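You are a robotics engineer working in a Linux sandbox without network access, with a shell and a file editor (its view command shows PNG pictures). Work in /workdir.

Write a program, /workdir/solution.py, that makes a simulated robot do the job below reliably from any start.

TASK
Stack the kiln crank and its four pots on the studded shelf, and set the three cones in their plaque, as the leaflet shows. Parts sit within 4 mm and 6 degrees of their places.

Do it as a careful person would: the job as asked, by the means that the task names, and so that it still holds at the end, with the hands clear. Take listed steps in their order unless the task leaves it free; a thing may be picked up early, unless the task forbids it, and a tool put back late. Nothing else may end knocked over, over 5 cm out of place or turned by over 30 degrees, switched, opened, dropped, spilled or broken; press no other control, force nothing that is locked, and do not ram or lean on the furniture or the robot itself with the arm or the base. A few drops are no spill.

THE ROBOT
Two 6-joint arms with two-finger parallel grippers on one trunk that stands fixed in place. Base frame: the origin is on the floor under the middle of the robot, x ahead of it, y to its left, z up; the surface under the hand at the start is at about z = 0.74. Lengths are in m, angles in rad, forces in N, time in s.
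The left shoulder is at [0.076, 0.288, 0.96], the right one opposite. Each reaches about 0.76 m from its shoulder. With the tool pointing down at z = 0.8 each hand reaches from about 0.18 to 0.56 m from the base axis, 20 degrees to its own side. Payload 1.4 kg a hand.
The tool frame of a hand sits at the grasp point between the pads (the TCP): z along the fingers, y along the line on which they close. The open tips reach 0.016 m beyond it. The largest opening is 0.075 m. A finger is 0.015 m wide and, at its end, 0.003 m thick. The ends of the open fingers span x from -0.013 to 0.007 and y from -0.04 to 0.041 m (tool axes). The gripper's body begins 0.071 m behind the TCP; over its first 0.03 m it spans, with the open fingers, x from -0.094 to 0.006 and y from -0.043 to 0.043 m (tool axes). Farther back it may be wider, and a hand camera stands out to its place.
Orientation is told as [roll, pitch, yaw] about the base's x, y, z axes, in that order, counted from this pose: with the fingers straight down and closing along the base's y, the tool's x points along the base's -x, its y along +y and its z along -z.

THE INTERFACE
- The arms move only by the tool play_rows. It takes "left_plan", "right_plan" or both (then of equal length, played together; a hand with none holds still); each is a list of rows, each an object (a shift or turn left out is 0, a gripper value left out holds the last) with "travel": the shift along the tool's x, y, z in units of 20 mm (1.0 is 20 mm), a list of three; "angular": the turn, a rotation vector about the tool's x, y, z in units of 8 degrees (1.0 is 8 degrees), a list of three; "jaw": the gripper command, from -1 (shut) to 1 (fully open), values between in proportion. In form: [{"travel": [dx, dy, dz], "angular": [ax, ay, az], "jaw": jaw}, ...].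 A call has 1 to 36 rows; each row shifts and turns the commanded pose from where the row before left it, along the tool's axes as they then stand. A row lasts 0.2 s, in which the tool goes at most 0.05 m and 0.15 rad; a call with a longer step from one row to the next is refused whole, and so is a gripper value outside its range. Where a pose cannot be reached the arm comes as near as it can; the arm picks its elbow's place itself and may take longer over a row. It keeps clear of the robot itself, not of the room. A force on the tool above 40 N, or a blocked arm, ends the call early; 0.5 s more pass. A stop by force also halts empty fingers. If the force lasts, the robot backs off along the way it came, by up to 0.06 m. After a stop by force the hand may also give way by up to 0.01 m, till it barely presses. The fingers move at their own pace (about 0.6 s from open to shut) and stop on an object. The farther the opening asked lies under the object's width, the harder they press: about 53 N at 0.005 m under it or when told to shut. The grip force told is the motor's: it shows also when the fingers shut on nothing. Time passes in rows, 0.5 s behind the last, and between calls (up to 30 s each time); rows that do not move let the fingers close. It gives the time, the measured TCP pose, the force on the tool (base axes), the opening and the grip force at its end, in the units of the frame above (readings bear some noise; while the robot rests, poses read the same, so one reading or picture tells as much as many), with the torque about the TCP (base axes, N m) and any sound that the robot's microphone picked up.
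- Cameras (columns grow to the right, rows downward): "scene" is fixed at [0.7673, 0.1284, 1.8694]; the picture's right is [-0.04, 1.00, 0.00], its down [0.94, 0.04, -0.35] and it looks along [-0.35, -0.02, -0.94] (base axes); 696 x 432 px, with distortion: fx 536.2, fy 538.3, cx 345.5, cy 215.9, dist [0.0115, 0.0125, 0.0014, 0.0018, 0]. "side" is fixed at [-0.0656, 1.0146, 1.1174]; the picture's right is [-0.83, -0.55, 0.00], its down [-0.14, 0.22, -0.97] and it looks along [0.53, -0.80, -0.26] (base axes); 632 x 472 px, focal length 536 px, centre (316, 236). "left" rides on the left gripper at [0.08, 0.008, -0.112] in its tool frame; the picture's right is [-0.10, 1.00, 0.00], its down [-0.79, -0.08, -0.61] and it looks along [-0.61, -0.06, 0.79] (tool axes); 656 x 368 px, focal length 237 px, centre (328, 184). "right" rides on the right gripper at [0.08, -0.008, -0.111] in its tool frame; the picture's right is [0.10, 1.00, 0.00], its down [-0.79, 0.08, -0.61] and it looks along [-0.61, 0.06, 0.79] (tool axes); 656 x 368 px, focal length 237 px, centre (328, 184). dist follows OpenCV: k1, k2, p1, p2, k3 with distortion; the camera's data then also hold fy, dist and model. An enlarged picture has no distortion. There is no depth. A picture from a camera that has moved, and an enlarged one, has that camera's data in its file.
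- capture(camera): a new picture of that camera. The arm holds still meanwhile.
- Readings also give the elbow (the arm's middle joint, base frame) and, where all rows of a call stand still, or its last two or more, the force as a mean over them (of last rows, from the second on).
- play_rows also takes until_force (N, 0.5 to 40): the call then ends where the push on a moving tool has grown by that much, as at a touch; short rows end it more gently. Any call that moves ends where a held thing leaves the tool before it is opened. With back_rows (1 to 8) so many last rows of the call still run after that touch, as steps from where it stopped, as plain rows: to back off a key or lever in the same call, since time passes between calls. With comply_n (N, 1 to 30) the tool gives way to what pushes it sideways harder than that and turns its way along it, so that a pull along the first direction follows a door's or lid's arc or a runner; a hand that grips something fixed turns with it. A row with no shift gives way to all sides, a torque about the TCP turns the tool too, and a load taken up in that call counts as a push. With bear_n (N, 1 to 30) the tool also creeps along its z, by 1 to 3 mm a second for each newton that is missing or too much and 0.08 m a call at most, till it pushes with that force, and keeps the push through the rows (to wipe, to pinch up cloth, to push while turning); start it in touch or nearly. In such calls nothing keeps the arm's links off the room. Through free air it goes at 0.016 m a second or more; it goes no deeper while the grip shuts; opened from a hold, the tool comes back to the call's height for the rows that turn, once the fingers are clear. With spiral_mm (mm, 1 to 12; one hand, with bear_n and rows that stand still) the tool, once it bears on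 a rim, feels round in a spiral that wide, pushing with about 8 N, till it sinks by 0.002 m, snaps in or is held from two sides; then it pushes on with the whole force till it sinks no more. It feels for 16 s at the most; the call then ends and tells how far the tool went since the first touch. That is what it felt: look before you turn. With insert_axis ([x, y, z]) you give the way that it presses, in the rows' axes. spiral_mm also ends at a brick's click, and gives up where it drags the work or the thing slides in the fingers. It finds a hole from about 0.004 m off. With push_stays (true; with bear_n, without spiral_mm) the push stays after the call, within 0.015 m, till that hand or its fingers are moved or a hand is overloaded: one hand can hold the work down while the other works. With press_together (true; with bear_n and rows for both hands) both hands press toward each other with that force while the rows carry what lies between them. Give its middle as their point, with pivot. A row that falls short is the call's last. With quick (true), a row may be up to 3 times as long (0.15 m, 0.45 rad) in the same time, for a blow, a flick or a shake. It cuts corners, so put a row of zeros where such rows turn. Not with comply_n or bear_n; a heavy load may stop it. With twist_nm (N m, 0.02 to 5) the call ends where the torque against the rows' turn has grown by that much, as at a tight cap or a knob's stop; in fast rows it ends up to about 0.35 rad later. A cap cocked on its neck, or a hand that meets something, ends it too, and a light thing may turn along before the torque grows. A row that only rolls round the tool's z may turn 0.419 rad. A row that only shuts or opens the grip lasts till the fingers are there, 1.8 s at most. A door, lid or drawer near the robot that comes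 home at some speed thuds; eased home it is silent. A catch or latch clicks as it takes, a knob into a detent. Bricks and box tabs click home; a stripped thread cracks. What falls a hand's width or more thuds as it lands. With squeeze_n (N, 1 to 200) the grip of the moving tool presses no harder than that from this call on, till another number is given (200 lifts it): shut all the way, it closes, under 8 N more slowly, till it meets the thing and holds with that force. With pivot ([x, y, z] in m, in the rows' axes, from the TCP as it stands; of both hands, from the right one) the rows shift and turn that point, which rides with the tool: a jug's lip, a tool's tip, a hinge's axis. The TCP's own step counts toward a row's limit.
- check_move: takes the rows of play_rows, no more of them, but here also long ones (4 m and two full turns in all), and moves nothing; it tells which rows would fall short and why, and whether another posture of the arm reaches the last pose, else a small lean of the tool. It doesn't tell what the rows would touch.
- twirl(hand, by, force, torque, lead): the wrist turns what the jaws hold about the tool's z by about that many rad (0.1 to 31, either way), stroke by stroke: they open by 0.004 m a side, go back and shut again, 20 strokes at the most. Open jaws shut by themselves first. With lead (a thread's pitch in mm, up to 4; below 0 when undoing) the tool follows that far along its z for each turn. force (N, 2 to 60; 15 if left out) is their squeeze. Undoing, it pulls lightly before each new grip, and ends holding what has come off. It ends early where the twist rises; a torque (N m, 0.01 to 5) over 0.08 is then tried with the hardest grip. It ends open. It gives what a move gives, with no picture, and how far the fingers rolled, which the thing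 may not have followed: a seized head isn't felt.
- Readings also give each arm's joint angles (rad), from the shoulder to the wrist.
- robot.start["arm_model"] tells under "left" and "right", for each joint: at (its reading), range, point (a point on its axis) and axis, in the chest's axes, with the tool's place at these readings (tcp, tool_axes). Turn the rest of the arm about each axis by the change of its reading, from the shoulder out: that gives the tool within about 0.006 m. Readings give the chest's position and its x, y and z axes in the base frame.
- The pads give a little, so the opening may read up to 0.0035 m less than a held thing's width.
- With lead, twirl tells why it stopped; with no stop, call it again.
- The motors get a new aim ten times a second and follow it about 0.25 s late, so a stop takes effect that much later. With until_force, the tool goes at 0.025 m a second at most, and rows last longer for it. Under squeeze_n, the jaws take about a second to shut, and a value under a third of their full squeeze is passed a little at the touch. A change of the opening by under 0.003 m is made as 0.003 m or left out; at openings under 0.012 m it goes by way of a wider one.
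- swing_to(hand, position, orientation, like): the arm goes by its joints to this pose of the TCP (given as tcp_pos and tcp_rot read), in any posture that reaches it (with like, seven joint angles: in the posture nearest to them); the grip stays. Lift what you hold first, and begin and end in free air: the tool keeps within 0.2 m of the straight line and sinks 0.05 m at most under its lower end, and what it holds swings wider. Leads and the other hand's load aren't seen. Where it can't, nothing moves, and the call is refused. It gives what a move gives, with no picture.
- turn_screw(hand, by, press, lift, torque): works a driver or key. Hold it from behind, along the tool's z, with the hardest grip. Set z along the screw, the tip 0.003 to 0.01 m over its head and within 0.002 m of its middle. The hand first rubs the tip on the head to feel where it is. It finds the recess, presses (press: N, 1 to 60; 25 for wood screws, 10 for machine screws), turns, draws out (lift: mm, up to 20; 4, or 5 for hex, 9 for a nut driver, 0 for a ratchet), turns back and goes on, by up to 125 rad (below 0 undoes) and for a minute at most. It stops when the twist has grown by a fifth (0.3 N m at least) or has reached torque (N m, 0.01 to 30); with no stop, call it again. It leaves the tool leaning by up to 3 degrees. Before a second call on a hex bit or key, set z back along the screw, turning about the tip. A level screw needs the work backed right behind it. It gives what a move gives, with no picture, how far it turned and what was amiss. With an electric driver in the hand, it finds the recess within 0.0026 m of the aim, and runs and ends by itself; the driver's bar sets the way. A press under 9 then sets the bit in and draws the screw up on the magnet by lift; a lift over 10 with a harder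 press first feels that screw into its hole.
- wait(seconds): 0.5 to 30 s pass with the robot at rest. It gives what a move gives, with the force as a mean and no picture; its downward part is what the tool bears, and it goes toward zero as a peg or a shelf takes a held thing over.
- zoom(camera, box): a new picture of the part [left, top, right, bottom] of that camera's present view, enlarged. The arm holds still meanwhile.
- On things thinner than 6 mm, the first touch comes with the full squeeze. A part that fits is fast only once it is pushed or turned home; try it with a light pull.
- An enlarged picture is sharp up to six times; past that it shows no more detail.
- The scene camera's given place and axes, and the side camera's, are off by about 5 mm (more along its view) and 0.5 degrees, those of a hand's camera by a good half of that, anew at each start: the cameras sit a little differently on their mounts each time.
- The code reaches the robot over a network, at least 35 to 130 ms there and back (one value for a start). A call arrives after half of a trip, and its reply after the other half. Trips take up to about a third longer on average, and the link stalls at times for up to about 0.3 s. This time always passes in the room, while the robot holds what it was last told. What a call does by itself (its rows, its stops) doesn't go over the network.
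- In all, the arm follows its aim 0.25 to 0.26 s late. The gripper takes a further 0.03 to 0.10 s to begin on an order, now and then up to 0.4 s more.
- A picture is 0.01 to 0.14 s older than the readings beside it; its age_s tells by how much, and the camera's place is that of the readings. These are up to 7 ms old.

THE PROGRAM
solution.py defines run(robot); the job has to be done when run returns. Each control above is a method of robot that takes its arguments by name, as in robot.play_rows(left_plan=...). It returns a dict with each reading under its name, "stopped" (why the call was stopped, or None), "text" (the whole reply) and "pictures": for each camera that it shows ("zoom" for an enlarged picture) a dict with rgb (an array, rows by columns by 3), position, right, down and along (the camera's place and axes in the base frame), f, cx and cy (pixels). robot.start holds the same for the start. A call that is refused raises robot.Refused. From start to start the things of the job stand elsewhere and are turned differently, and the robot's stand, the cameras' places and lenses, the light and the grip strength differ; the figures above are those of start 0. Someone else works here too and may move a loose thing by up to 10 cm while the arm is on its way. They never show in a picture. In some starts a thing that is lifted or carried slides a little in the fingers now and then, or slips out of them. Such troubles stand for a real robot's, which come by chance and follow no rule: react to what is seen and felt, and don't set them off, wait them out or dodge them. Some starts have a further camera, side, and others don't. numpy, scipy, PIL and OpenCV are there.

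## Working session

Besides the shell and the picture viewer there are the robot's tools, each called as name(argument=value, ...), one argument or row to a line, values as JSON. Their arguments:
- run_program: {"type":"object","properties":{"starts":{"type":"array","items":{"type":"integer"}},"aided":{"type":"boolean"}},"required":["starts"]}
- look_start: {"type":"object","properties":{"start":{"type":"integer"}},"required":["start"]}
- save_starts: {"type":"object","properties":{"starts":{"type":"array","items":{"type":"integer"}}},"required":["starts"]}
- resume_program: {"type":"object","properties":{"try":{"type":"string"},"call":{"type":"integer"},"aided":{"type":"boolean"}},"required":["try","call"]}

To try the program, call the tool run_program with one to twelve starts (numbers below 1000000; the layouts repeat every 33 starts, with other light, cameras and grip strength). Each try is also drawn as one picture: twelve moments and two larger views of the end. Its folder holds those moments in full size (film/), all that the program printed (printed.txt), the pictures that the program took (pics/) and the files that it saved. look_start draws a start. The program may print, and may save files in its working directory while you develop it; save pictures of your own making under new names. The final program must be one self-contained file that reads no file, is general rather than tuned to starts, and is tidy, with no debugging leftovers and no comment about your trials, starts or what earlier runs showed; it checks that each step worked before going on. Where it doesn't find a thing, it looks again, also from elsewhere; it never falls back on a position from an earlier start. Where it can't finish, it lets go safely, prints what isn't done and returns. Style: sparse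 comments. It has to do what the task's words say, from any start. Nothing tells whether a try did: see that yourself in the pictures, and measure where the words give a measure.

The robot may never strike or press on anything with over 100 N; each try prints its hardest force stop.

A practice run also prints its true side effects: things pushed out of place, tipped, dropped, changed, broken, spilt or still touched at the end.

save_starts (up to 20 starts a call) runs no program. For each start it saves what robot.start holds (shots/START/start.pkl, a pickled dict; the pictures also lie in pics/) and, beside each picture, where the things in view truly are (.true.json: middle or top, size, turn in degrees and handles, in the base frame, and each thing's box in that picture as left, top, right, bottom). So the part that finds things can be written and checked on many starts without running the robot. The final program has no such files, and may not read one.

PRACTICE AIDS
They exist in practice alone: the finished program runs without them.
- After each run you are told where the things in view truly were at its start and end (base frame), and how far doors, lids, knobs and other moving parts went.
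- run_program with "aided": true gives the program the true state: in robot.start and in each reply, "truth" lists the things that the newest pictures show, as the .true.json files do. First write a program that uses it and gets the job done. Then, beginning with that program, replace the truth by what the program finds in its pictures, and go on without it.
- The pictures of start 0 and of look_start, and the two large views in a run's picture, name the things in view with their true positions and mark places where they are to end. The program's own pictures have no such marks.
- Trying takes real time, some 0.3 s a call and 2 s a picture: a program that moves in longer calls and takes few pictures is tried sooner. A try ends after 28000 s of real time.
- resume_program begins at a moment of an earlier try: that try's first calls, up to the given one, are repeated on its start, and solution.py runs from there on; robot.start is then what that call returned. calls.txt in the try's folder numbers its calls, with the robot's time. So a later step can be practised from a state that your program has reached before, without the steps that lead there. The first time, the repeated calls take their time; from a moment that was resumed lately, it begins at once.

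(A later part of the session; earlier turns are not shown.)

```bash
cd /workdir && cat src/kin.py src/shapes.py
```

```text
import math
import numpy as np
import cv2
from scipy.spatial import ConvexHull
from scipy.spatial.distance import cdist
from scipy.spatial.transform import Rotation

R0 = np.diag([-1.0, 1.0, -1.0])
UP = np.array([0.0, 0.0, 1.0])
SIDE = {'left': 1.0, 'right': -1.0}
UPPER, FORE, BEND, WRIST, SHOULDER = 0.264, 0.25224, 0.24017, 0.074, 0.02
TO_WRIST = np.array([-0.044, 0.0, -0.1663])
LOW = np.array([-2.5, -1.535, 0.035, -1.535, -1.535, -2.059])
HIGH = np.array([2.5, 2.059, 3.054, 1.535, 1.535, 2.059])


def about(axis, angle):
    R = np.zeros(np.shape(angle) + (3, 3))
    i, j = (axis + 1) % 3, (axis + 2) % 3
    R[..., axis, axis] = 1
    R[..., i, i] = R[..., j, j] = np.cos(angle)
    R[..., j, i] = np.sin(angle)
    R[..., i, j] = -R[..., j, i]
    return R


def rx(angle):
    return about(0, angle)


def ry(angle):
    return about(1, angle)


def rz(angle):
    return about(2, angle)


def exp(v):
    return cv2.Rodrigues(np.asarray(v, float))[0]


def log(R):
    return Rotation.from_matrix(R).as_rotvec()


def unit(v):
    return v / np.linalg.norm(v)


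def wrap(a, period=2 * math.pi):
    return (a + period / 2) % period - period / 2


def tool_rot(yaw, tilt=0.0, roll=0.0):
    """Tool axes with the fingers leaning toward yaw by tilt."""
    return rz(yaw) @ ry(-tilt) @ rx(roll) @ R0


def read_rot(rpy):
    return rz(rpy[2]) @ ry(rpy[1]) @ rx(rpy[0]) @ R0


def arm_root(hand):
    return np.array([0.06, 0.3 * SIDE[hand], 0.96])


def chain(hand, q):
    """Joint points, joint axes, tool place and tool axes at the six joint angles (or at many sets of them)."""
    az, a, b, c, sway, roll = np.moveaxis(q, -1, 0)
    A = rz(az)
    out, across = A[..., 0], A[..., 1]
    root = arm_root(hand) + 0 * out
    shoulder = root + SHOULDER * out
    elbow = shoulder + UPPER * (A @ ry(a))[..., 2]
    wrist = elbow + FORE * (A @ ry(a + b - BEND))[..., 2]
    B = A @ ry(a + b + c - math.pi)
    centre = wrist - WRIST * B[..., 2]
    C = B @ rx(sway)
    R = C @ rz(roll) @ R0
    points = np.array([root, shoulder, elbow, wrist, centre, centre])
    axes = np.array([A[..., 2], across, across, across, B[..., 0], C[..., 2]])
    return points, axes, centre - R @ TO_WRIST, R


def fk(hand, q):
    return chain(hand, q)[2:]


def jacobian(hand, q):
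    points, axes, p, _ = chain(hand, q)
    return np.vstack([np.cross(axes, p - points).T, axes.T])


def ik(hand, p, R):
    """Joint angles for tool poses (elbow up); not a number where one is too far."""
    x, y, z = np.moveaxis(p + R @ TO_WRIST - arm_root(hand), -1, 0)
    az = np.arctan2(y, x)
    M = rz(-az) @ R @ R0
    lean = np.arctan2(M[..., 0, 2], M[..., 2, 2])
    sway = -np.arcsin(np.clip(M[..., 1, 2], -1, 1))
    roll = np.arctan2(M[..., 1, 0], M[..., 1, 1])
    u = np.hypot(x, y) - SHOULDER + WRIST * np.sin(lean)
    v = z + WRIST * np.cos(lean)
    c = (u * u + v * v - UPPER ** 2 - FORE ** 2) / (2 * UPPER * FORE)
    e = np.arccos(np.where(np.abs(c) < 1, c, np.nan))
    a = np.arctan2(u, v) - np.arctan2(FORE * np.sin(e), UPPER + FORE * np.cos(e))
    return np.stack([az, a, e + BEND, lean + math.pi - a - e - BEND, sway, roll], -1)


def within(q, margin):
    return ((q > LOW + margin) & (q < HIGH - margin)).all(-1)


def read_joints(hand, reply):
    j, s = reply[hand + '_joint angles'], SIDE[hand]
    return np.array([-s * j[0], j[1], j[3], j[4], s * (j[5] - math.pi / 2), s * j[6]])
from kin import *

TABLE = 0.74
PAINT = 0.0013  # the table's coat hides this much of what stands on it
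STEP = 0.0006
RING = 0.072
PLATE = 0.012
THIRDS = [math.pi / 2 + k * 2 * math.pi / 3 for k in range(3)]
STUDS = [RING * np.array([math.cos(a), math.sin(a), 0.0]) for a in THIRDS]
FINGER = [(0.0163, -0.0055, 0.0027), (-0.012, -0.029, 0.0075), (-0.058, -0.094, 0.029), (-0.068, -0.094, 0.029)]
FINGER_EDGES = [(0.0052, 0.0027, 0.0163), (0.0056, 0.0075, -0.0117), (0.0055, 0.0236, -0.05), (0.0039, 0.0004, 0.0164),
                (-0.0072, -0.0002, 0.0135), (-0.0434, 0.0015, -0.0288)]


def polygon(r, n, turn=0.0, at=(0.0, 0.0)):
    a = turn + np.arange(n) * 2 * math.pi / n
    return np.c_[np.cos(a), np.sin(a)] * r + np.asarray(at)[:2]


def oblong(hx, hy, at=(0.0, 0.0), turn=0.0):
    corners = np.array([[hx, hy], [-hx, hy], [-hx, -hy], [hx, -hy]])
    return corners @ rz(turn)[:2, :2].T + np.asarray(at)[:2]


def lifted(xy, z):
    return np.c_[xy, np.full(len(xy), z)]


class Solid:
    """The convex hull of some points, as planes."""

    def __init__(self, corners):
        self.corners = np.asarray(corners, float)
        planes = ConvexHull(self.corners).equations
        self.planes = planes[np.unique(planes.round(5), axis=0, return_index=True)[1]]
        self.middle = (self.corners.min(0) + self.corners.max(0)) / 2
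        self.radius = np.linalg.norm(self.corners - self.middle, axis=1).max()

    def depth(self, pts):
        """Distance outside (a lower bound near corners), negative inside."""
        return (self.planes[:, :3] @ pts.T + self.planes[:, 3:]).max(0)

    def hides(self, eye, pts, grow):
        """Which sight lines from eye to pts pass through the solid."""
        ray = pts - eye
        length = np.linalg.norm(ray, axis=1)
        along = np.clip(ray @ (self.middle - eye) / length ** 2, 0, 1)
        near = np.linalg.norm(eye + along[:, None] * ray - self.middle, axis=1) < self.radius + 0.005
        if near.any():
            start = self.planes[:, :3] @ eye + self.planes[:, 3] - grow
            rate = ray[near] @ self.planes[:, :3].T
            t = -start / np.where(np.abs(rate) < 1e-12, 1e-12, rate)
            enter = np.maximum(np.where(rate < 0, t, -1e9).max(1), 0)
            leave = np.minimum(np.where(rate >= 0, t, 1e9).min(1), 1)
            near[near] = enter < leave
        return near


class Shape:
    """Edges, turned walls and convex solids of a part, in its own frame (origin under its middle)."""

    def __init__(self):
        self.rows, self.walls, self.balls, self.solids = [], [], [], []

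    def line(self, a, b, ink=0.0, trim=0.0):
        a, b = np.asarray(a, float), np.asarray(b, float)
        length, d = np.linalg.norm(b - a), unit(b - a)
        s = np.arange(trim + STEP / 2, length - trim, STEP)[:, None]
        self.rows.append(np.c_[a + s * d, np.tile(d, (len(s), 1)), np.full(len(s), ink)])

    def outline(self, xy, z, ink=0.0, trim=0.001):
        pts = lifted(xy, z)
        for a, b in zip(pts, np.roll(pts, -1, 0)):
            self.line(a, b, ink, trim)

    def arc(self, at, z, r, first=0.0, last=2 * math.pi, ink=0.0):
        a = np.arange(first, last, STEP / r)
        c, s = np.cos(a), np.sin(a)
        self.rows.append(np.c_[at[0] + r * c, at[1] + r * s, 0 * a + z, -s, c, 0 * a, 0 * a + ink])

    def prism(self, xy, z0, z1, top=None):
        self.solids.append(Solid(np.vstack([lifted(xy, z0), lifted(xy if top is None else top, z1)])))

    def turned(self, at, z0, z1, r0, r1):
        self.walls.append((at[0], at[1], z0, z1, r0, r1))
        self.prism(polygon(r0, 14, 0, at), z0, z1, polygon(r1, 14, 0, at))

    def slab(self, hx, hy, height, corner, at=(0.0, 0.0), dip=0.0):
        inner = oblong(hx - corner, hy - corner, at)
        for z in (0.0, height):
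            self.outline(oblong(hx, hy, at), z, trim=corner)
        for k, c in enumerate(inner):
            self.arc(c, height, corner, k * math.pi / 2, (k + 1) * math.pi / 2)
        self.prism(np.vstack([polygon(corner, 8, 0, c) for c in inner]), 0, height - dip)

    def peg(self, at, z0, z1, z2, r, tip):
        self.turned(at, z0, z1, r, r)
        self.turned(at, z1, z2, r, tip)
        self.arc(at, z0, r)
        self.arc(at, z2, tip)

    def done(self):
        self.edges = np.vstack(self.rows)
        self.corners = np.vstack([s.corners for s in self.solids])
        self.height = self.corners[:, 2].max()
        self.radius = np.hypot(*self.corners[:, :2].T).max()
        self.cover = ball_cover(self)
        return self

    def contours(self, eye):
        """Edge samples (point, tangent, ink width), with the outlines of round walls as seen from eye."""
        rows = [self.edges]
        for x, y, z0, z1, r0, r1 in self.walls:
            z = np.arange(z0 + STEP / 2, z1, STEP)
            slope = (r1 - r0) / (z1 - z0)
            r = r0 + slope * (z - z0)
            c = (r0 + slope * (eye[2] - z0)) / max(math.hypot(eye[0] - x, eye[1] - y), 1e-6)
            for sign in (1, -1) if abs(c) < 1 else ():
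                a = math.atan2(eye[1] - y, eye[0] - x) + sign * math.acos(c)
                d = unit(np.array([slope * math.cos(a), slope * math.sin(a), 1.0]))
                rows.append(np.c_[x + r * math.cos(a), y + r * math.sin(a), z, np.tile(d, (len(z), 1)), 0 * z])
        for z, r, squash, z0, z1 in self.balls:
            scale = np.array([r, r, r * squash])
            e = (eye - z * UP) / scale
            u = unit(np.cross(e, [0.3, 0.2, 0.1]))
            v = unit(np.cross(e, u))
            a = np.arange(0, 2 * math.pi, STEP / r)[:, None]
            pts = (e / (e @ e) + math.sqrt(1 - 1 / (e @ e)) * (np.cos(a) * u + np.sin(a) * v)) * scale + z * UP
            tan = (np.cos(a) * v - np.sin(a) * u) * scale / r
            rows.append(np.c_[pts, tan, 0 * a][(pts[:, 2] > z0) & (pts[:, 2] < z1)])
        return np.vstack(rows)


def make_shelf(hx=0.1, hy=0.113, shift=-0.0222, top=0.016, circle=0.0314, ring=RING, place=-0.1025, px=0.0494, py=0.0183,
               r=0.0053, tip=0.003, z1=0.0037, z2=0.0082):
    s = Shape()
    s.slab(hx, hy, top, 0.008, (0, shift))
    s.arc((0, 0), top, circle, ink=0.001)
    s.outline(oblong(px, py, (0, place)), top, ink=0.001, trim=0.002)
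    for at in STUDS:
        s.peg(at * ring / RING, top, top + z1, top + z2, r, tip)
    return s.done()


def make_pillar(body, r=0.0123, peg=0.0054, tip=0.003, z1=0.0156, z2=0.0204):
    s = Shape()
    s.turned((0, 0), 0, body, r, r)
    s.arc((0, 0), 0, r)
    s.arc((0, 0), body, r)
    s.peg((0, 0), body, body + z1, body + z2, peg, tip)
    return s.done()


def make_pot(height, r, inner):
    s = Shape()
    s.turned((0, 0), 0, height, r, r)
    for z, radius in ((0, r), (height, r), (height, inner)):
        s.arc((0, 0), z, radius)
    return s.done()


def make_bowl(height=0.0418, r=0.028, middle=0.0233, squash=1.03, rim=0.0212, inner=0.019):
    s = Shape()
    s.balls.append((middle, r, squash, 0.002, height - 0.001))
    s.arc((0, 0), height, inner)
    s.arc((0, 0), height, rim)
    levels = np.linspace(0, height, 6)
    radii = r * np.sqrt(np.clip(1 - ((levels - middle) / (r * squash)) ** 2, 0.1, 1))
    s.solids.append(Solid(np.vstack([lifted(polygon(a, 12), z) for z, a in zip(levels, radii)])))
    return s.done()


def make_setter(top=PLATE, hub=0.0309, half=0.011, eye=0.0153, hole=0.0066, ring=RING):
    s = Shape()
    s.prism(polygon(hub, 20), 0, top)
    gap, neck = math.asin(half / hub) + 0.04, math.asin(half / eye) + 0.08
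    for a, at in zip(THIRDS, STUDS):
        at = at * ring / RING
        s.prism(oblong(ring / 2, half, at / 2, a), 0, top)
        s.prism(polygon(eye, 14, 0, at), 0, top)
        s.arc(at, top, hole)
        for z in (0, top):
            s.arc((0, 0), z, hub, a + gap, a + 2 * math.pi / 3 - gap)
            s.arc(at, z, eye, a - math.pi + neck, a + math.pi - neck)
            for y in (half, -half):
                s.line(rz(a) @ [hub, y, z], rz(a) @ [ring - 0.0115, y, z])
    return s.done()


def make_holder(hx, hy, top, pitch, socket, shift=0.002):
    s = Shape()
    s.slab(hx, hy, top, 0.003, dip=0.0008)
    for k in (-1, 0, 1):
        s.outline(polygon(socket, 3, -math.pi / 2, (k * pitch, shift)), top - 0.0008)
    return s.done()


def make_cone(height=0.06, foot=0.0086, tip=0.0038):
    s = Shape()
    low, high = polygon(foot, 3, -math.pi / 2), polygon(tip, 3, -math.pi / 2)
    s.prism(low, 0, height, high)
    s.outline(low, 0)
    s.outline(high, height, trim=0.0005)
    for a, b in zip(lifted(low, 0), lifted(high, height)):
        s.line(a, b)
    return s.done()


def finger_corners(width, side, rows):
    return np.array([(x, side * (width / 2 + t), z) for x, t, z in rows])


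def make_finger_edges(width):
    s = Shape()
    for side in (-1, 1):
        c = finger_corners(width, side, FINGER_EDGES)
        for a, b in ((0, 1), (1, 2), (3, 4), (4, 5)):
            s.line(c[a], c[b], trim=0.002)
        s.line(c[0], c[3], trim=0.0006)
    s.edges = np.vstack(s.rows)
    return s


def make_gripper(width):
    s = Shape()
    for side in (-1, 1):
        levels = [finger_corners(width, side, [(x, t, z) for x in (far, 0.0056) for t in (0, thick)])
                  for z, far, thick in FINGER]
        s.solids += [Solid(np.vstack(levels[:2])), Solid(np.vstack(levels[1:]))]
    s.prism(oblong(0.05, 0.046, (-0.044, 0)), -0.09, -0.062)
    return s


def ball_cover(shape):
    """Small balls over a part, in its own frame."""
    pts = np.vstack([s.corners * [1, 1, k] + s.middle * UP * (1 - k) for s in shape.solids for k in (1, 0.33)])
    pts = np.vstack([pts, shape.edges[::20, :3]])
    pts = pts[np.unique(np.round(pts / [0.01, 0.01, 0.004]), axis=0, return_index=True)[1]]
    return np.c_[pts, np.full(len(pts), 0.001)]


class Body:
    """A shape at a pose in the room."""

    def __init__(self, kind, shape, p, R=None):
        self.kind, self.shape = kind, shape
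        self.p, self.R = np.array(p, float), np.eye(3) if R is None else np.array(R, float)
        self.doubt = np.zeros(6)

    @property
    def yaw(self):
        return math.atan2(self.R[1, 0], self.R[0, 0])

    @property
    def lean(self):
        return math.acos(min(self.R[2, 2], 1.0))

    def at(self, local):
        return np.asarray(local) @ self.R.T + self.p

    def local(self, pts):
        return (np.asarray(pts) - self.p) @ self.R

    def copy(self, p=None, R=None):
        return Body(self.kind, self.shape, self.p if p is None else p, self.R if R is None else R)


SHAPES = {
    'shelf': make_shelf(), 'setter': make_setter(), 'tall': make_pillar(0.07), 'short': make_pillar(0.04),
    'blue': make_pot(0.056, 0.0269, 0.0226), 'pink': make_pot(0.03, 0.0279, 0.0237), 'yellow': make_bowl(),
    'plaque': make_holder(0.045, 0.015, 0.0153, 0.028, 0.01045), 'rack': make_holder(0.055, 0.02, 0.0156, 0.036, 0.0119),
    'red': make_cone(),
}
SHAPES.update(green=SHAPES['pink'], teal=SHAPES['red'], purple=SHAPES['red'])
```

```bash
cd /workdir && cat src/vision.py src/arm.py
```

```text
from shapes import *
import copy


def lookup(image, uv):
    """Bilinear values of an image at an array of pixel places."""
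    flat = uv.reshape(-1, 2).astype(np.float32)
    count = len(flat)
    if count == 0:
        return np.zeros(uv.shape[:-1] + image.shape[2:], np.float32)
    flat = np.vstack([flat, np.zeros((-count % 1024, 2), np.float32)]).reshape(-1, 1024, 2)
    out = cv2.remap(image, flat, None, cv2.INTER_LINEAR, borderMode=cv2.BORDER_REPLICATE)
    return out.reshape((-1,) + image.shape[2:])[:count].reshape(uv.shape[:-1] + image.shape[2:])


class Eye:
    """A camera pose; R holds the picture's right, down and along as columns."""

    def __init__(self, p, R):
        self.p, self.R = np.array(p, float), np.array(R, float)


def eye_of(picture):
    u, _, vt = np.linalg.svd(np.c_[picture['right'], picture['down'], picture['along']])
    return Eye(picture['position'], u @ vt)


def lens_of(picture):
    """Focal length, centre and size, in pixels."""
    return float(picture['f']), np.array([picture['cx'], picture['cy']]), np.array(picture['rgb'].shape[1::-1])


class View:
    """One undistorted picture, taken from an eye."""

    def __init__(self, picture, eye):
        self.eye, self.f = eye, float(picture['f'])
        self.centre = np.array([picture['cx'], picture['cy']]) - 0.5
        self.rgb = np.ascontiguousarray(picture['rgb'][:, :, :3]).astype(np.float32)
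        self.size = np.array(self.rgb.shape[1::-1])
        self.lab = cv2.cvtColor(cv2.GaussianBlur(self.rgb, (0, 0), 0.8) / 255, cv2.COLOR_RGB2Lab)
        self.maps = {}

    def pixels(self, c):
        scale = self.f / np.maximum(c[..., 2], 1e-3)
        return np.stack([self.centre[k] + scale * c[..., k] for k in (0, 1)], -1)

    def project(self, pts):
        return self.pixels((np.asarray(pts) - self.eye.p) @ self.eye.R)

    def inside(self, uv, border=3):
        u, v, (right, bottom) = uv[..., 0], uv[..., 1], self.size - 1 - border
        return (u > border) & (v > border) & (u < right) & (v < bottom)

    def around(self, pts, border):
        """The part of the picture that shows these points, or None."""
        uv = self.project(pts)
        x0, y0 = np.clip(uv.min(0) - border, 0, self.size).astype(int)
        x1, y1 = np.clip(uv.max(0) + border, 0, self.size).astype(int)
        if min(x1 - x0, y1 - y0) < 12:
            return None
        part = copy.copy(self)
        part.lab, tint = (np.ascontiguousarray(a[y0:y1, x0:x1]) for a in (self.lab, self.tint()))
        part.centre, part.size, part.maps = self.centre - [x0, y0], np.array([x1 - x0, y1 - y0]), {'tint': tint}
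        return part

    def tint(self):
        """Log colour ratios and brightness, against the table's."""
        if 'tint' not in self.maps:
            c = np.log(cv2.GaussianBlur(self.rgb, (0, 0), 0.8) + 12)
            tint = np.dstack([c[..., 0] - c[..., 1], c[..., 2] - c[..., 1], c[..., 1]])
            table, some = np.float32([-0.28, 0.17, 5.1]), tint[::4, ::4].reshape(-1, 3)
            for reach in (0.16, 0.08):
                near = some[(np.abs(some - table) < [reach, reach, 0.6]).all(1)]
                table = np.median(near, 0) if len(near) > 0.02 * len(some) else table
            self.maps['tint'] = tint - table
        return self.maps['tint']

    def edge_map(self, spread):
        """Edge strength in eight directions, stacked downward and smeared by some pixels."""
        spread = max(1, int(round(spread)))
        if spread not in self.maps:
            gx, gy = (cv2.Sobel(self.lab, cv2.CV_32F, *d, scale=0.125) for d in ((1, 0), (0, 1)))
            xx, yy, xy = (np.einsum('ijk,ijk->ij', a, b) for a, b in ((gx, gx), (gy, gy), (gx, gy)))
            size, norm = (xx + yy) / (xx + yy + 9), np.hypot(2 * xy, xx - yy) + 1e-6
            cos, sin = (xx - yy) / norm / 2, xy / norm
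            disc = cv2.getStructuringElement(cv2.MORPH_ELLIPSE, (2 * (spread // 2) + 1,) * 2)
            layers = [np.square(0.5 + cos * math.cos(a) + sin * math.sin(a)) for a in np.arange(8) * math.pi / 4]
            layers = np.array([cv2.GaussianBlur(cv2.dilate(size * a * a * a, disc), (0, 0), 0.6 * spread) for a in layers], np.float32)
            self.maps[spread] = np.vstack(layers - 0.7 * layers.mean(0))
        return self.maps[spread]


def hidden(eye, pts, blockers):
    """Which points lie behind a body; the gripper's solids count a little larger than they are."""
    out = np.zeros(len(pts), bool)
    for b in blockers:
        e, local = b.local(eye.p), b.local(pts)
        grow = 0.001 if b.kind == 'gripper' else -0.00025
        for solid in b.shape.solids:
            out |= solid.hides(e, local, grow)
    return out


class Trace:
    """The edge samples of one body that one view should show."""

    def __init__(self, view, body, blockers, gap=4.0):
        self.view, self.body = view, body
        rows = body.shape.contours(body.local(view.eye.p))
        self.pts, self.tan, self.ink = rows[:, :3], rows[:, 3:6], rows[:, 6]
        self.pts += np.clip(TABLE + PAINT - body.at(self.pts)[:, 2:], 0, PAINT) * body.R[2]
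        uv, _, depth, stretch = self.image()
        walked = np.floor(np.cumsum(np.minimum(stretch * STEP / gap, 1)))
        self.keep(view.inside(uv) & (depth > 0.06) & (np.diff(walked, prepend=-1) > 0))
        if len(self.pts):
            self.keep(~hidden(view.eye, body.at(self.pts), [body] + [b for b in blockers if b is not body]))

    def keep(self, mask):
        self.pts, self.tan, self.ink = self.pts[mask], self.tan[mask], self.ink[mask]

    def image(self):
        """Pixels, edge normals, depths and pixels per metre along the edge."""
        v = self.view
        c = (self.body.at(self.pts) - v.eye.p) @ v.eye.R
        t = self.tan @ self.body.R.T @ v.eye.R
        z = np.maximum(c[:, 2:], 1e-3)
        d = v.f * (t[:, :2] - c[:, :2] * t[:, 2:] / z) / z
        stretch = np.linalg.norm(d, axis=1) + 1e-9
        return v.pixels(c), np.c_[-d[:, 1], d[:, 0]] / stretch[:, None], c[:, 2], stretch

    def match(self, reach):
        """Looks along each normal for the best edge (or ink line) within reach pixels."""
        uv, n, depth, _ = self.image()
        reach = int(math.ceil(reach))
        t = np.arange(-reach - 1, reach + 2.0)
        side = np.array([-1.5, 0, 1.5])[None, None, :, None] * np.c_[n[:, 1], -n[:, 0]][:, None, None]
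        line = uv[:, None, None] + t[None, :, None, None] * n[:, None, None] + side
        half = np.where(self.ink > 0, self.ink * self.view.f / depth * 0.5 + 1.5, 0.75)
        off = half[:, None, None, None] * n[:, None, None]
        a, b = (lookup(self.view.lab, line + s * off).mean(2) for s in (1, -1))
        g = np.linalg.norm(a - b, axis=2) / 1.5
        inked = self.ink > 0
        if inked.any():
            mid = lookup(self.view.lab, line[inked]).mean(2)
            g[inked] = np.maximum((a[inked] + b[inked])[..., 0] / 2 - mid[..., 0], 0) / 2
        lo, mid, hi = g[:, :-2], g[:, 1:-1], g[:, 2:]
        worth = (mid >= lo) * (mid > hi) * mid / (mid + 4) * np.exp(-(t[1:-1] / reach) ** 2 * 1.2)
        k = worth.argmax(1)
        lo, mid, hi, worth = (x[np.arange(len(k)), k] for x in (lo, mid, hi, worth))
        shift = t[1:-1][k] + np.clip(0.5 * (lo - hi) / np.minimum(lo - 2 * mid + hi, -1e-6), -0.5, 0.5)
        self.found, self.normal = uv + shift[:, None] * n, n
        self.weight = (worth > 0) * mid ** 2 / (mid ** 2 + 4)

    def misses(self):
        return ((self.found - self.view.project(self.body.at(self.pts))) * self.normal).sum(1)

    def slopes(self, about):
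        """Change of each sample along its normal, in pixels, for a shift of the body and a turn about a point."""
        v, world = self.view, self.body.at(self.pts)
        c = (world - v.eye.p) @ v.eye.R
        g = np.c_[self.normal, -(self.normal * c[:, :2]).sum(1) / c[:, 2]] * (v.f / c[:, 2:]) @ v.eye.R.T
        return np.c_[g, np.cross(world - about, g)], c[:, 2]


def doubt_of(shift=0.0, lift=0.0, lean=0.0, turn=0.0):
    return np.array([shift, shift, lift, lean, lean, turn])


def spread_of(doubt):
    """A square root of a pose covariance, with a column for each freedom."""
    return np.diag(doubt)[:, doubt > 0]


class Fit:
    """Moves an eye and some loose bodies, each within its spread, till their edges lie on the pictures' edges."""

    def __init__(self, views, bodies, loose, eye_spread, blockers=(), riders=(), gap=4.0):
        self.views, self.bodies, self.eye, self.gap = views, list(bodies), views[0].eye, gap
        self.blockers, self.riders = list(bodies) + list(blockers), list(riders)
        self.spreads = [(self.eye, eye_spread)] + list(loose.items())
        self.slots, count = {}, 0
        for thing, spread in self.spreads:
            self.slots[thing] = (slice(count, count + spread.shape[1]), spread)
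            count += spread.shape[1]
        self.x = np.zeros(count)
        self.home = {t: (t.p.copy(), t.R.copy()) for t in list(self.slots) + self.riders}
        self.trace()

    def trace(self):
        traces = (Trace(v, b, self.blockers, self.gap) for v in self.views for b in self.bodies)
        self.traces = [t for t in traces if len(t.pts)]

    def twist(self, thing):
        if thing not in self.slots:
            return np.zeros(6)
        part, spread = self.slots[thing]
        return spread @ self.x[part]

    def place(self):
        for thing, (p, R) in self.home.items():
            d = self.twist(thing)
            thing.p, thing.R = p + d[:3], exp(d[3:]) @ R
        p, R = self.home[self.eye]
        turn = self.eye.R @ R.T
        for b in self.riders:
            b.p, b.R = self.eye.p + turn @ (b.p - p), turn @ b.R

    def undo(self):
        self.x[:] = 0
        self.place()

    def sweep(self, thing, twists, spread):
        """Tries many twists of the eye or of one body, keeps the best and returns its score."""
        chosen = [b for b in self.bodies if b not in self.riders] if thing is self.eye else [thing]
        turns, score, count = Rotation.from_rotvec(twists[:, 3:]).as_matrix(), np.zeros(len(twists)), 1e-6
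        traces = [t for t in self.traces if t.body in chosen]
        skip = 1 + sum(len(t.pts) for t in traces) * len(twists) // 3000000
        if thing is self.eye:
            M = (turns @ self.eye.R).swapaxes(1, 2)
            M = np.dstack([M, -M @ twists[:, :3, None]])
        else:
            M = np.dstack([self.eye.R.T @ turns, (thing.p - self.eye.p + twists[:, :3]) @ self.eye.R])
        for t in traces:
            v, n, pts = t.view, t.image()[1][::skip], t.body.at(t.pts[::skip]) - thing.p
            pts = np.c_[pts, np.ones(len(pts))].T.astype(np.float32)
            x, y, z = (M[:, k].astype(np.float32) @ pts for k in range(3))
            z = v.f / np.maximum(z, 1e-3)
            x, y = x * z + float(v.centre[0]), y * z + float(v.centre[1])
            x[(y < 1) | (y > int(v.size[1]) - 2)] = -9
            y += (np.round(np.arctan2(n[:, 1], n[:, 0]) * 8 / math.pi) % 8 * v.size[1]).astype(np.float32)
            score += cv2.remap(v.edge_map(spread), x, y, cv2.INTER_LINEAR).sum(1)
            count += len(n)
        part, factor = self.slots[thing]
        steps = twists @ np.linalg.pinv(factor).T
        best = np.argmax(score / count - 0.002 * ((steps + self.x[part]) ** 2).sum(1))
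        self.x[part] += steps[best]
        self.place()
        self.trace()
        return score[best] / count

    def settle(self, reaches=(6, 4, 3, 2)):
        self.info = np.eye(len(self.x))
        for i, reach in enumerate(reaches):
            if i == len(reaches) - 2:
                self.trace()
            for t in self.traces:
                t.match(reach)
            for cut in (1.0, 0.6, 0.4):
                self.info, pull = np.eye(len(self.x)), -self.x
                for t in self.traces:
                    J = np.zeros((len(t.pts), len(self.x)))
                    slopes, depth = t.slopes(self.eye.p)
                    if t.body not in self.riders:
                        part, spread = self.slots[self.eye]
                        J[:, part] = -slopes @ spread
                    if t.body in self.slots:
                        part, spread = self.slots[t.body]
                        J[:, part] = t.slopes(t.body.p)[0] @ spread
                    r = t.misses()
                    w = t.weight / (1 + (r / (cut * reach)) ** 2) ** 2 / (1.5 + (0.0005 * t.view.f / depth) ** 2)
                    self.info += J.T @ (w[:, None] * J)
                    pull = pull + J.T @ (w * r)
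                self.x = self.x + np.linalg.solve(self.info, pull)
                self.place()
        return self

    def covariance(self, thing):
        part, spread = self.slots[thing]
        return spread @ np.linalg.inv(self.info)[part, part] @ spread.T

    def support(self, bodies=None):
        """The share of the edge samples that lie on a clear edge, and their number."""
        good, count = 0.0, 0
        for t in self.traces:
            if bodies is None or t.body in bodies:
                t.match(3)
                slack = 0.9 + 0.0002 * t.view.f / t.image()[2]
                good += (t.weight * (np.abs(t.misses()) < slack)).sum()
                count += len(t.pts)
        return good / max(count, 1), count


def grid(*axes):
    """All combinations of six (half range, step) pairs, as twists."""
    ticks = [np.arange(-round(a[0] / a[1]), round(a[0] / a[1]) + 1) * a[1] if a else np.zeros(1) for a in axes]
    return np.stack(np.meshgrid(*ticks, indexing='ij'), -1).reshape(-1, len(axes))
from vision import *

OPEN = 0.075
BLOCKS = {
    'zero': ([0] * 6, [0.025, 0.02, 0.02, 0.03, 0.03, 0.04]),
    'base': ([0] * 5, [0.015, 0.015, 0.008, 0.015, 0.015]),
    'mount': ([0] * 6, [0.003] * 3 + [0.005] * 3),
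    'sag': ([0.0007, 0.0006, 0.0045, 0.01], [0.0006, 0.0006, 0.003, 0.005]),
    'lash': ([0.0018, 0.0006, 0.0004, 0.0004, 0.0004, 0.0005], [0.0008] + [0.0003] * 5),
    'rest': ([0] * 6, [0.0006] * 3 + [0.0012] * 3),
}
ENDS = np.cumsum([0] + [len(m) for m, _ in BLOCKS.values()])
PART = {name: slice(a, b) for name, a, b in zip(BLOCKS, ENDS, ENDS[1:])}
MEANS, SIZES = (np.concatenate(column).astype(float) for column in zip(*BLOCKS.values()))
JITTER = np.array([0.0003] * 3 + [0.0007] * 3)
STICTION = np.array([0.0021, 0.0058, 0.004, 0.004, 0.0022, 0.001])  # how far each joint trails its aim


class Trouble(Exception):
    """A step did not work."""


def weight_torques(points, axes, p, R):
    masses = [(1.4, (points[1] + points[2]) / 2), (1.0, (points[2] + points[3]) / 2), (0.45, points[3]),
              (0.4, points[4] + 0.02 * R[:, 2]), (0.7, p + R @ [-0.044, 0, -0.09])]
    out = []
    for j in range(1, 5):
        moment = sum(m * (c - points[j]) for m, c in masses[j - 1:])
        out.append(9.81 * (moment[0] * axes[j][1] - moment[1] * axes[j][0]))
    return np.array(out)


def finger_balls():
    """Balls over one finger: x, distance from its pad, z and radius."""
    rows = []
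    for z, far, r in ((0.0148, -0.007, 0.0015), (0.01, -0.013, 0.002), (0.004, -0.017, 0.0025), (-0.004, -0.023, 0.003),
                      (-0.012, -0.03, 0.004), (-0.022, -0.039, 0.006), (-0.034, -0.052, 0.009), (-0.047, -0.072, 0.012),
                      (-0.061, -0.097, 0.0145)):
        first, last = 0.007 - r + 0.1 * r, far + r
        rows += [(x, r, z, r) for x in np.linspace(first, last, 2 + int((first - last) / (0.004 + 1.2 * r)))]
    return np.array(rows)


PADS = finger_balls()
PALM = np.array([(x, y, -0.08, 0.016) for x in np.linspace(-0.084, -0.004, 5) for y in (-0.029, 0, 0.029)]
                + [(-0.08, 0, -0.103, 0.024), (-0.044, 0, -0.11, 0.034), (-0.044, 0, -0.135, 0.034)])
STICK = np.array([(x, 0.1 * x, -0.121, 0.011) for x in (0.01, 0.028, 0.046, 0.062)] + [(0.086, 0.008, -0.119, 0.018)])
HAND_BALLS = 2 * len(PADS) + len(PALM) + len(STICK)


def own_gap(hand, balls):
    """The gap between the hand and its own arm's foot and upper arm, for sets of balls."""
    foot = np.broadcast_to(np.r_[arm_root(hand) - 0.05 * UP, 0.055], (len(balls), 1, 4))
    mine = np.concatenate([foot, balls[:, HAND_BALLS + 11:HAND_BALLS + 16]], 1)[:, None]
    outer = balls[:, [0, len(PADS), HAND_BALLS - 1, HAND_BALLS - 3], None]
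    return (np.linalg.norm(outer[..., :3] - mine[..., :3], axis=-1) - outer[..., 3] - mine[..., 3]).min((1, 2))


class Arm:
    """Moves one arm, and learns from its camera where the hand truly is (a Kalman filter over the arm's faults)."""

    def __init__(self, robot, hand):
        self.robot, self.hand = robot, hand
        self.x, self.P = MEANS.copy(), np.diag(SIZES ** 2)
        self.slack, self.droop = np.zeros(6), np.zeros(6)
        self.q = read_joints(hand, robot.start)
        self.read(robot.start)
        self.aim, self.seen_at = self.q.copy(), self.q.copy()
        picture = robot.start['pictures'][hand]
        eye, (p, R) = eye_of(picture), fk(hand, self.q)
        self.lens = lens_of(picture)
        self.camera = (R.T @ (eye.p - p), R.T @ eye.R)
        self.held = self.load = self.stopped = None

    def read(self, reply):
        q = read_joints(self.hand, reply)
        p, R = fk(self.hand, q)
        miss = np.r_[reply[self.hand + '_tcp_pos'] - p, log(read_rot(reply[self.hand + '_tcp_rot']) @ R.T)]
        w = np.array([8.0] * 3 + [1.0] * 3)
        J = jacobian(self.hand, q) * w[:, None]
        q = q + np.linalg.solve(J.T @ J + 0.3 * np.eye(6), J.T @ (miss * w))
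        self.take_up(q)
        self.refresh()
        self.width, self.squeeze = reply[self.hand + '_width'], reply[self.hand + '_finger_force']
        self.force = np.array(reply.get(self.hand + '_mean force', reply[self.hand + '_force']))

    def take_up(self, q):
        self.slack = np.clip(self.slack - (q - self.q) / (MEANS[PART['lash']] + 0.0005), -1, 1)
        self.q = q

    def bend(self, q, x):
        d = x[PART['zero']] + x[PART['lash']] * self.slack
        d[1:5] += x[PART['sag']] * weight_torques(*chain(self.hand, q))
        return d

    def frame(self, x):
        """The turn and shift from the arm's own frame to the room's."""
        base, root = x[PART['base']], arm_root(self.hand)
        turn = exp([base[3], base[4], 0.0])
        return turn, root + base[:3] - turn @ root

    def refresh(self):
        self.bent, self.stand = self.bend(self.q, self.x), self.frame(self.x)

    def pose(self, q):
        """The tool's pose at other readings, with the arm bent as it is now."""
        (p, R), (turn, shift) = fk(self.hand, q + self.bent), self.stand
        return turn @ p + shift, turn @ R

    def balls(self, q, width, loaded=False):
        """For many readings, the tool's places and balls over the hand and the arm."""
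        (_, shoulder, elbow, wrist, centre, _), axes, p, R = chain(self.hand, q + self.bent)
        hand = np.tile(np.vstack([PADS, PADS, PALM, STICK * [1, SIDE[self.hand], 1, 1]]), (len(q), 1, 1))
        hand[:, :2 * len(PADS), 1] += np.reshape(width, (-1, 1)) / 2
        hand[:, :len(PADS), 1] *= -1
        links = [centre + k * axes[4] for k in (0, 0.045, 0.078)] + [(centre + wrist) / 2]
        links += [*np.linspace(wrist, elbow, 7), *np.linspace(elbow, shoulder, 6)[1:]]
        pts = [hand[..., :3] @ R.swapaxes(1, 2) + p[:, None], np.stack(links, 1)]
        radii = [hand[0, :, 3], np.r_[0.038, 0.038, 0.038, np.full(len(links) - 3, 0.045)]]
        if loaded and self.held is not None:
            cover = self.held.shape.cover
            pts.append((cover[:, :3] @ self.load[1].T + self.load[0]) @ R.swapaxes(1, 2) + p[:, None])
            radii.append(cover[:, 3])
        turn, shift = self.stand
        pts = np.concatenate(pts, 1) @ turn.T + shift
        return p @ turn.T + shift, np.dstack([pts, np.tile(np.concatenate(radii), (len(q), 1))])

    def detours(self, q):
        """Postures over and behind one."""
        p, R = self.pose(q)
        back = unit((arm_root(self.hand) - p) * [1, 1, 0])
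        moves = ((0.03, 0), (0.07, 0), (0.12, 0), (0.19, 0), (0.02, 0.06), (0.07, 0.07), (0.14, 0.08), (0.04, 0.14))
        return [d for d in (self.rough_joints(p + up * UP + r * back, R) for up, r in moves) if within(d, 0.03)]

    def drawn_in(self, az, r, z, tilt):
        return self.rough_joints(arm_root(self.hand) * [1, 1, 0] + rz(az) @ [r, 0, z], tool_rot(az, tilt))

    def havens(self):
        """Postures near the arm's foot, to pass through."""
        found = (self.drawn_in(az, *rest) for az in np.arange(-1.6, 1.7, 0.4)
                 for rest in ((0.3, 0.9, 0.2), (0.42, 0.9, 0.4), (0.24, 1.0, 0.2), (0.38, 1.04, 0.6), (0.3, 1.18, 0.8)))
        return [q for q in found if within(q, 0.03)]

    def tool(self, x=None):
        x = self.x if x is None else x
        p, R = fk(self.hand, self.q + self.bend(self.q, x))
        (turn, shift), rest = self.frame(x), x[PART['rest']]
        return turn @ p + shift + rest[:3], exp(rest[3:]) @ turn @ R

    def lens_pose(self, x=None):
        """The camera's pose in the tool's frame."""
        mount = (self.x if x is None else x)[PART['mount']]
        return self.camera[0] + mount[:3], exp(mount[3:]) @ self.camera[1]

    def eye(self, x=None):
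        (p, R), (at, axes) = self.tool(x), self.lens_pose(x)
        return Eye(p + R @ at, R @ axes)

    def rough_joints(self, p, R):
        turn, shift = self.stand
        return ik(self.hand, (p - shift) @ turn, turn.T @ R) - self.bent

    def joints(self, p, R):
        """The readings at which the tool truly has this pose."""
        rest = self.x[PART['rest']]
        q = self.rough_joints(p - rest[:3], exp(-rest[3:]) @ R)
        if not within(q, -0.01):
            raise Trouble('a pose is out of reach')
        return q + self.bent - self.bend(q, self.x)

    def expect(self):
        """The camera pose that the model expects, a square root of its covariance, and its slopes."""
        keep, rest = math.exp(-np.abs(self.q - self.seen_at).max() / 0.4), PART['rest']
        self.seen_at = self.q.copy()
        self.x[rest] *= keep
        self.P[rest] *= keep
        self.P[:, rest] *= keep
        self.P[rest, rest] += np.diag((1 - keep ** 2) * SIZES[rest] ** 2)
        eye, J = self.eye(), []
        for step in np.eye(len(self.x)) * 1e-5:
            other = self.eye(self.x + step)
            J.append(np.r_[other.p - eye.p, log(other.R @ eye.R.T)] / 1e-5)
        J = np.array(J).T
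        return eye, np.linalg.cholesky(J @ self.P @ J.T + np.diag(JITTER ** 2)), J

    def learn(self, J, root, twist, covariance):
        S = root @ root.T
        gain = self.P @ J.T @ np.linalg.inv(S)
        self.x = self.x + gain @ twist
        self.P = self.P - gain @ (S - covariance) @ gain.T
        self.refresh()

    def hold(self, body):
        """Notes where a body lies in the hand."""
        p, R = self.tool()
        self.held, self.load = body, (R.T @ (body.p - p), R.T @ body.R)

    def centre(self, point, across):
        """The pads square the held body: one of its points comes between them, one of its axes across them."""
        at, axes = self.load
        middle = (at + axes @ point) * [1, 0, 1]
        axes = exp(np.cross(axes @ across, [0, 1, 0])) @ axes
        self.load = (middle - axes @ point, axes)

    def carry(self):
        if self.held is not None:
            p, R = self.tool()
            self.held.p, self.held.R = p + R @ self.load[0], R @ self.load[1]

    def tool_for(self, p, R):
        """The tool's pose that puts the held body there."""
        axes = R @ self.load[1].T
        return p - axes @ self.load[0], axes

    def play(self, aims, **options):
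        """Sends joint aims as rows; without any, one row that stands still."""
        poses, rows = [fk(self.hand, q) for q in [self.aim] + aims], []
        for (p0, A), (p1, B) in zip(poses, poses[1:]):
            turn = log(A.T @ B)
            n = math.ceil(max(np.linalg.norm(p1 - p0) / 0.048, np.linalg.norm(turn) / 0.145, 0.5))
            rows += [{'travel': ((p1 - p0) @ A @ exp(k * turn / n) / n / 0.02).tolist(),
                      'angular': (np.degrees(turn / n) / 8).tolist()} for k in range(n)]
        rows = rows or [{'jaw': options.pop('jaw')}]
        for first in range(0, len(rows), 36):
            reply = self.robot.play_rows(**{self.hand + '_plan': rows[first:first + 36]}, **options)
            self.stopped = reply['stopped'] or next((key for key in reply if 'out of reach' in key), None)
            if self.stopped:
                break
        for q in () if self.stopped else aims[:-1]:
            self.take_up(q - aims[-1] + read_joints(self.hand, reply))
        self.read(reply)
        self.aim = self.q.copy() if self.stopped else aims[-1] if aims else self.aim
        self.carry()

    def follow(self, path, pace=1.0, eased=True, gain=0.7, **options):
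        """Moves the joints through waypoints, aiming ahead by their friction and droop."""
        aims, q = [], self.q
        for goal in path:
            lead = self.droop + STICTION * np.clip((goal - q) / 0.002, -1, 1)
            (p0, A), (p1, B) = fk(self.hand, q), fk(self.hand, goal)
            size = max(np.abs(goal - q).max() / 0.1, np.linalg.norm(p1 - p0) / 0.035, np.linalg.norm(log(A.T @ B)) / 0.11)
            t = np.linspace(0, 1, math.ceil(size / pace * (1 + 0.5 * eased) + 0.001) + 1 + 2 * eased)[bool(aims):]
            aims += [np.clip(q + (goal - q) * s + lead, LOW, HIGH) for s in (t * t * (3 - 2 * t) if eased else t)]
            q = goal
        self.play(aims, **options)
        if self.stopped:
            raise Trouble(f'the {self.hand} arm was stopped: {self.stopped}')
        self.droop = np.clip(self.droop + gain * (q - self.q), -0.06, 0.06)

    def grip(self, width, squeeze=200):
        self.play([], jaw=float(np.clip(2 * width / OPEN - 1, -1, 1)), squeeze_n=squeeze)

    def shift(self, p, R, pace=0.4, gain=0.5, **options):
        """A straight move to a true pose."""
        p0, A = self.tool()
        n = max(1, math.ceil(max(np.linalg.norm(p - p0) / 0.012, np.linalg.norm(log(R @ A.T)) / 0.04)))
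        path = [self.joints(p0 + (p - p0) * k / n, exp(log(R @ A.T) * k / n) @ A) for k in range(1, n + 1)]
        self.follow(path, pace, False, gain, **options)

    def settle(self, p, R, slack=0.001, upright=0.0015, point=(0, 0, 0), tries=6):
        """Nudges the arm till a point of the tool stands where that pose puts it; returns the miss."""
        for left in range(tries, -1, -1):
            at, axes = self.tool()
            miss = p + R @ point - at - axes @ point
            if left == 0 or (math.hypot(*miss[:2]) < slack and abs(miss[2]) < upright
                             and np.linalg.norm(log(R @ axes.T)) < 0.012):
                return miss
            self.shift(p, R)
```

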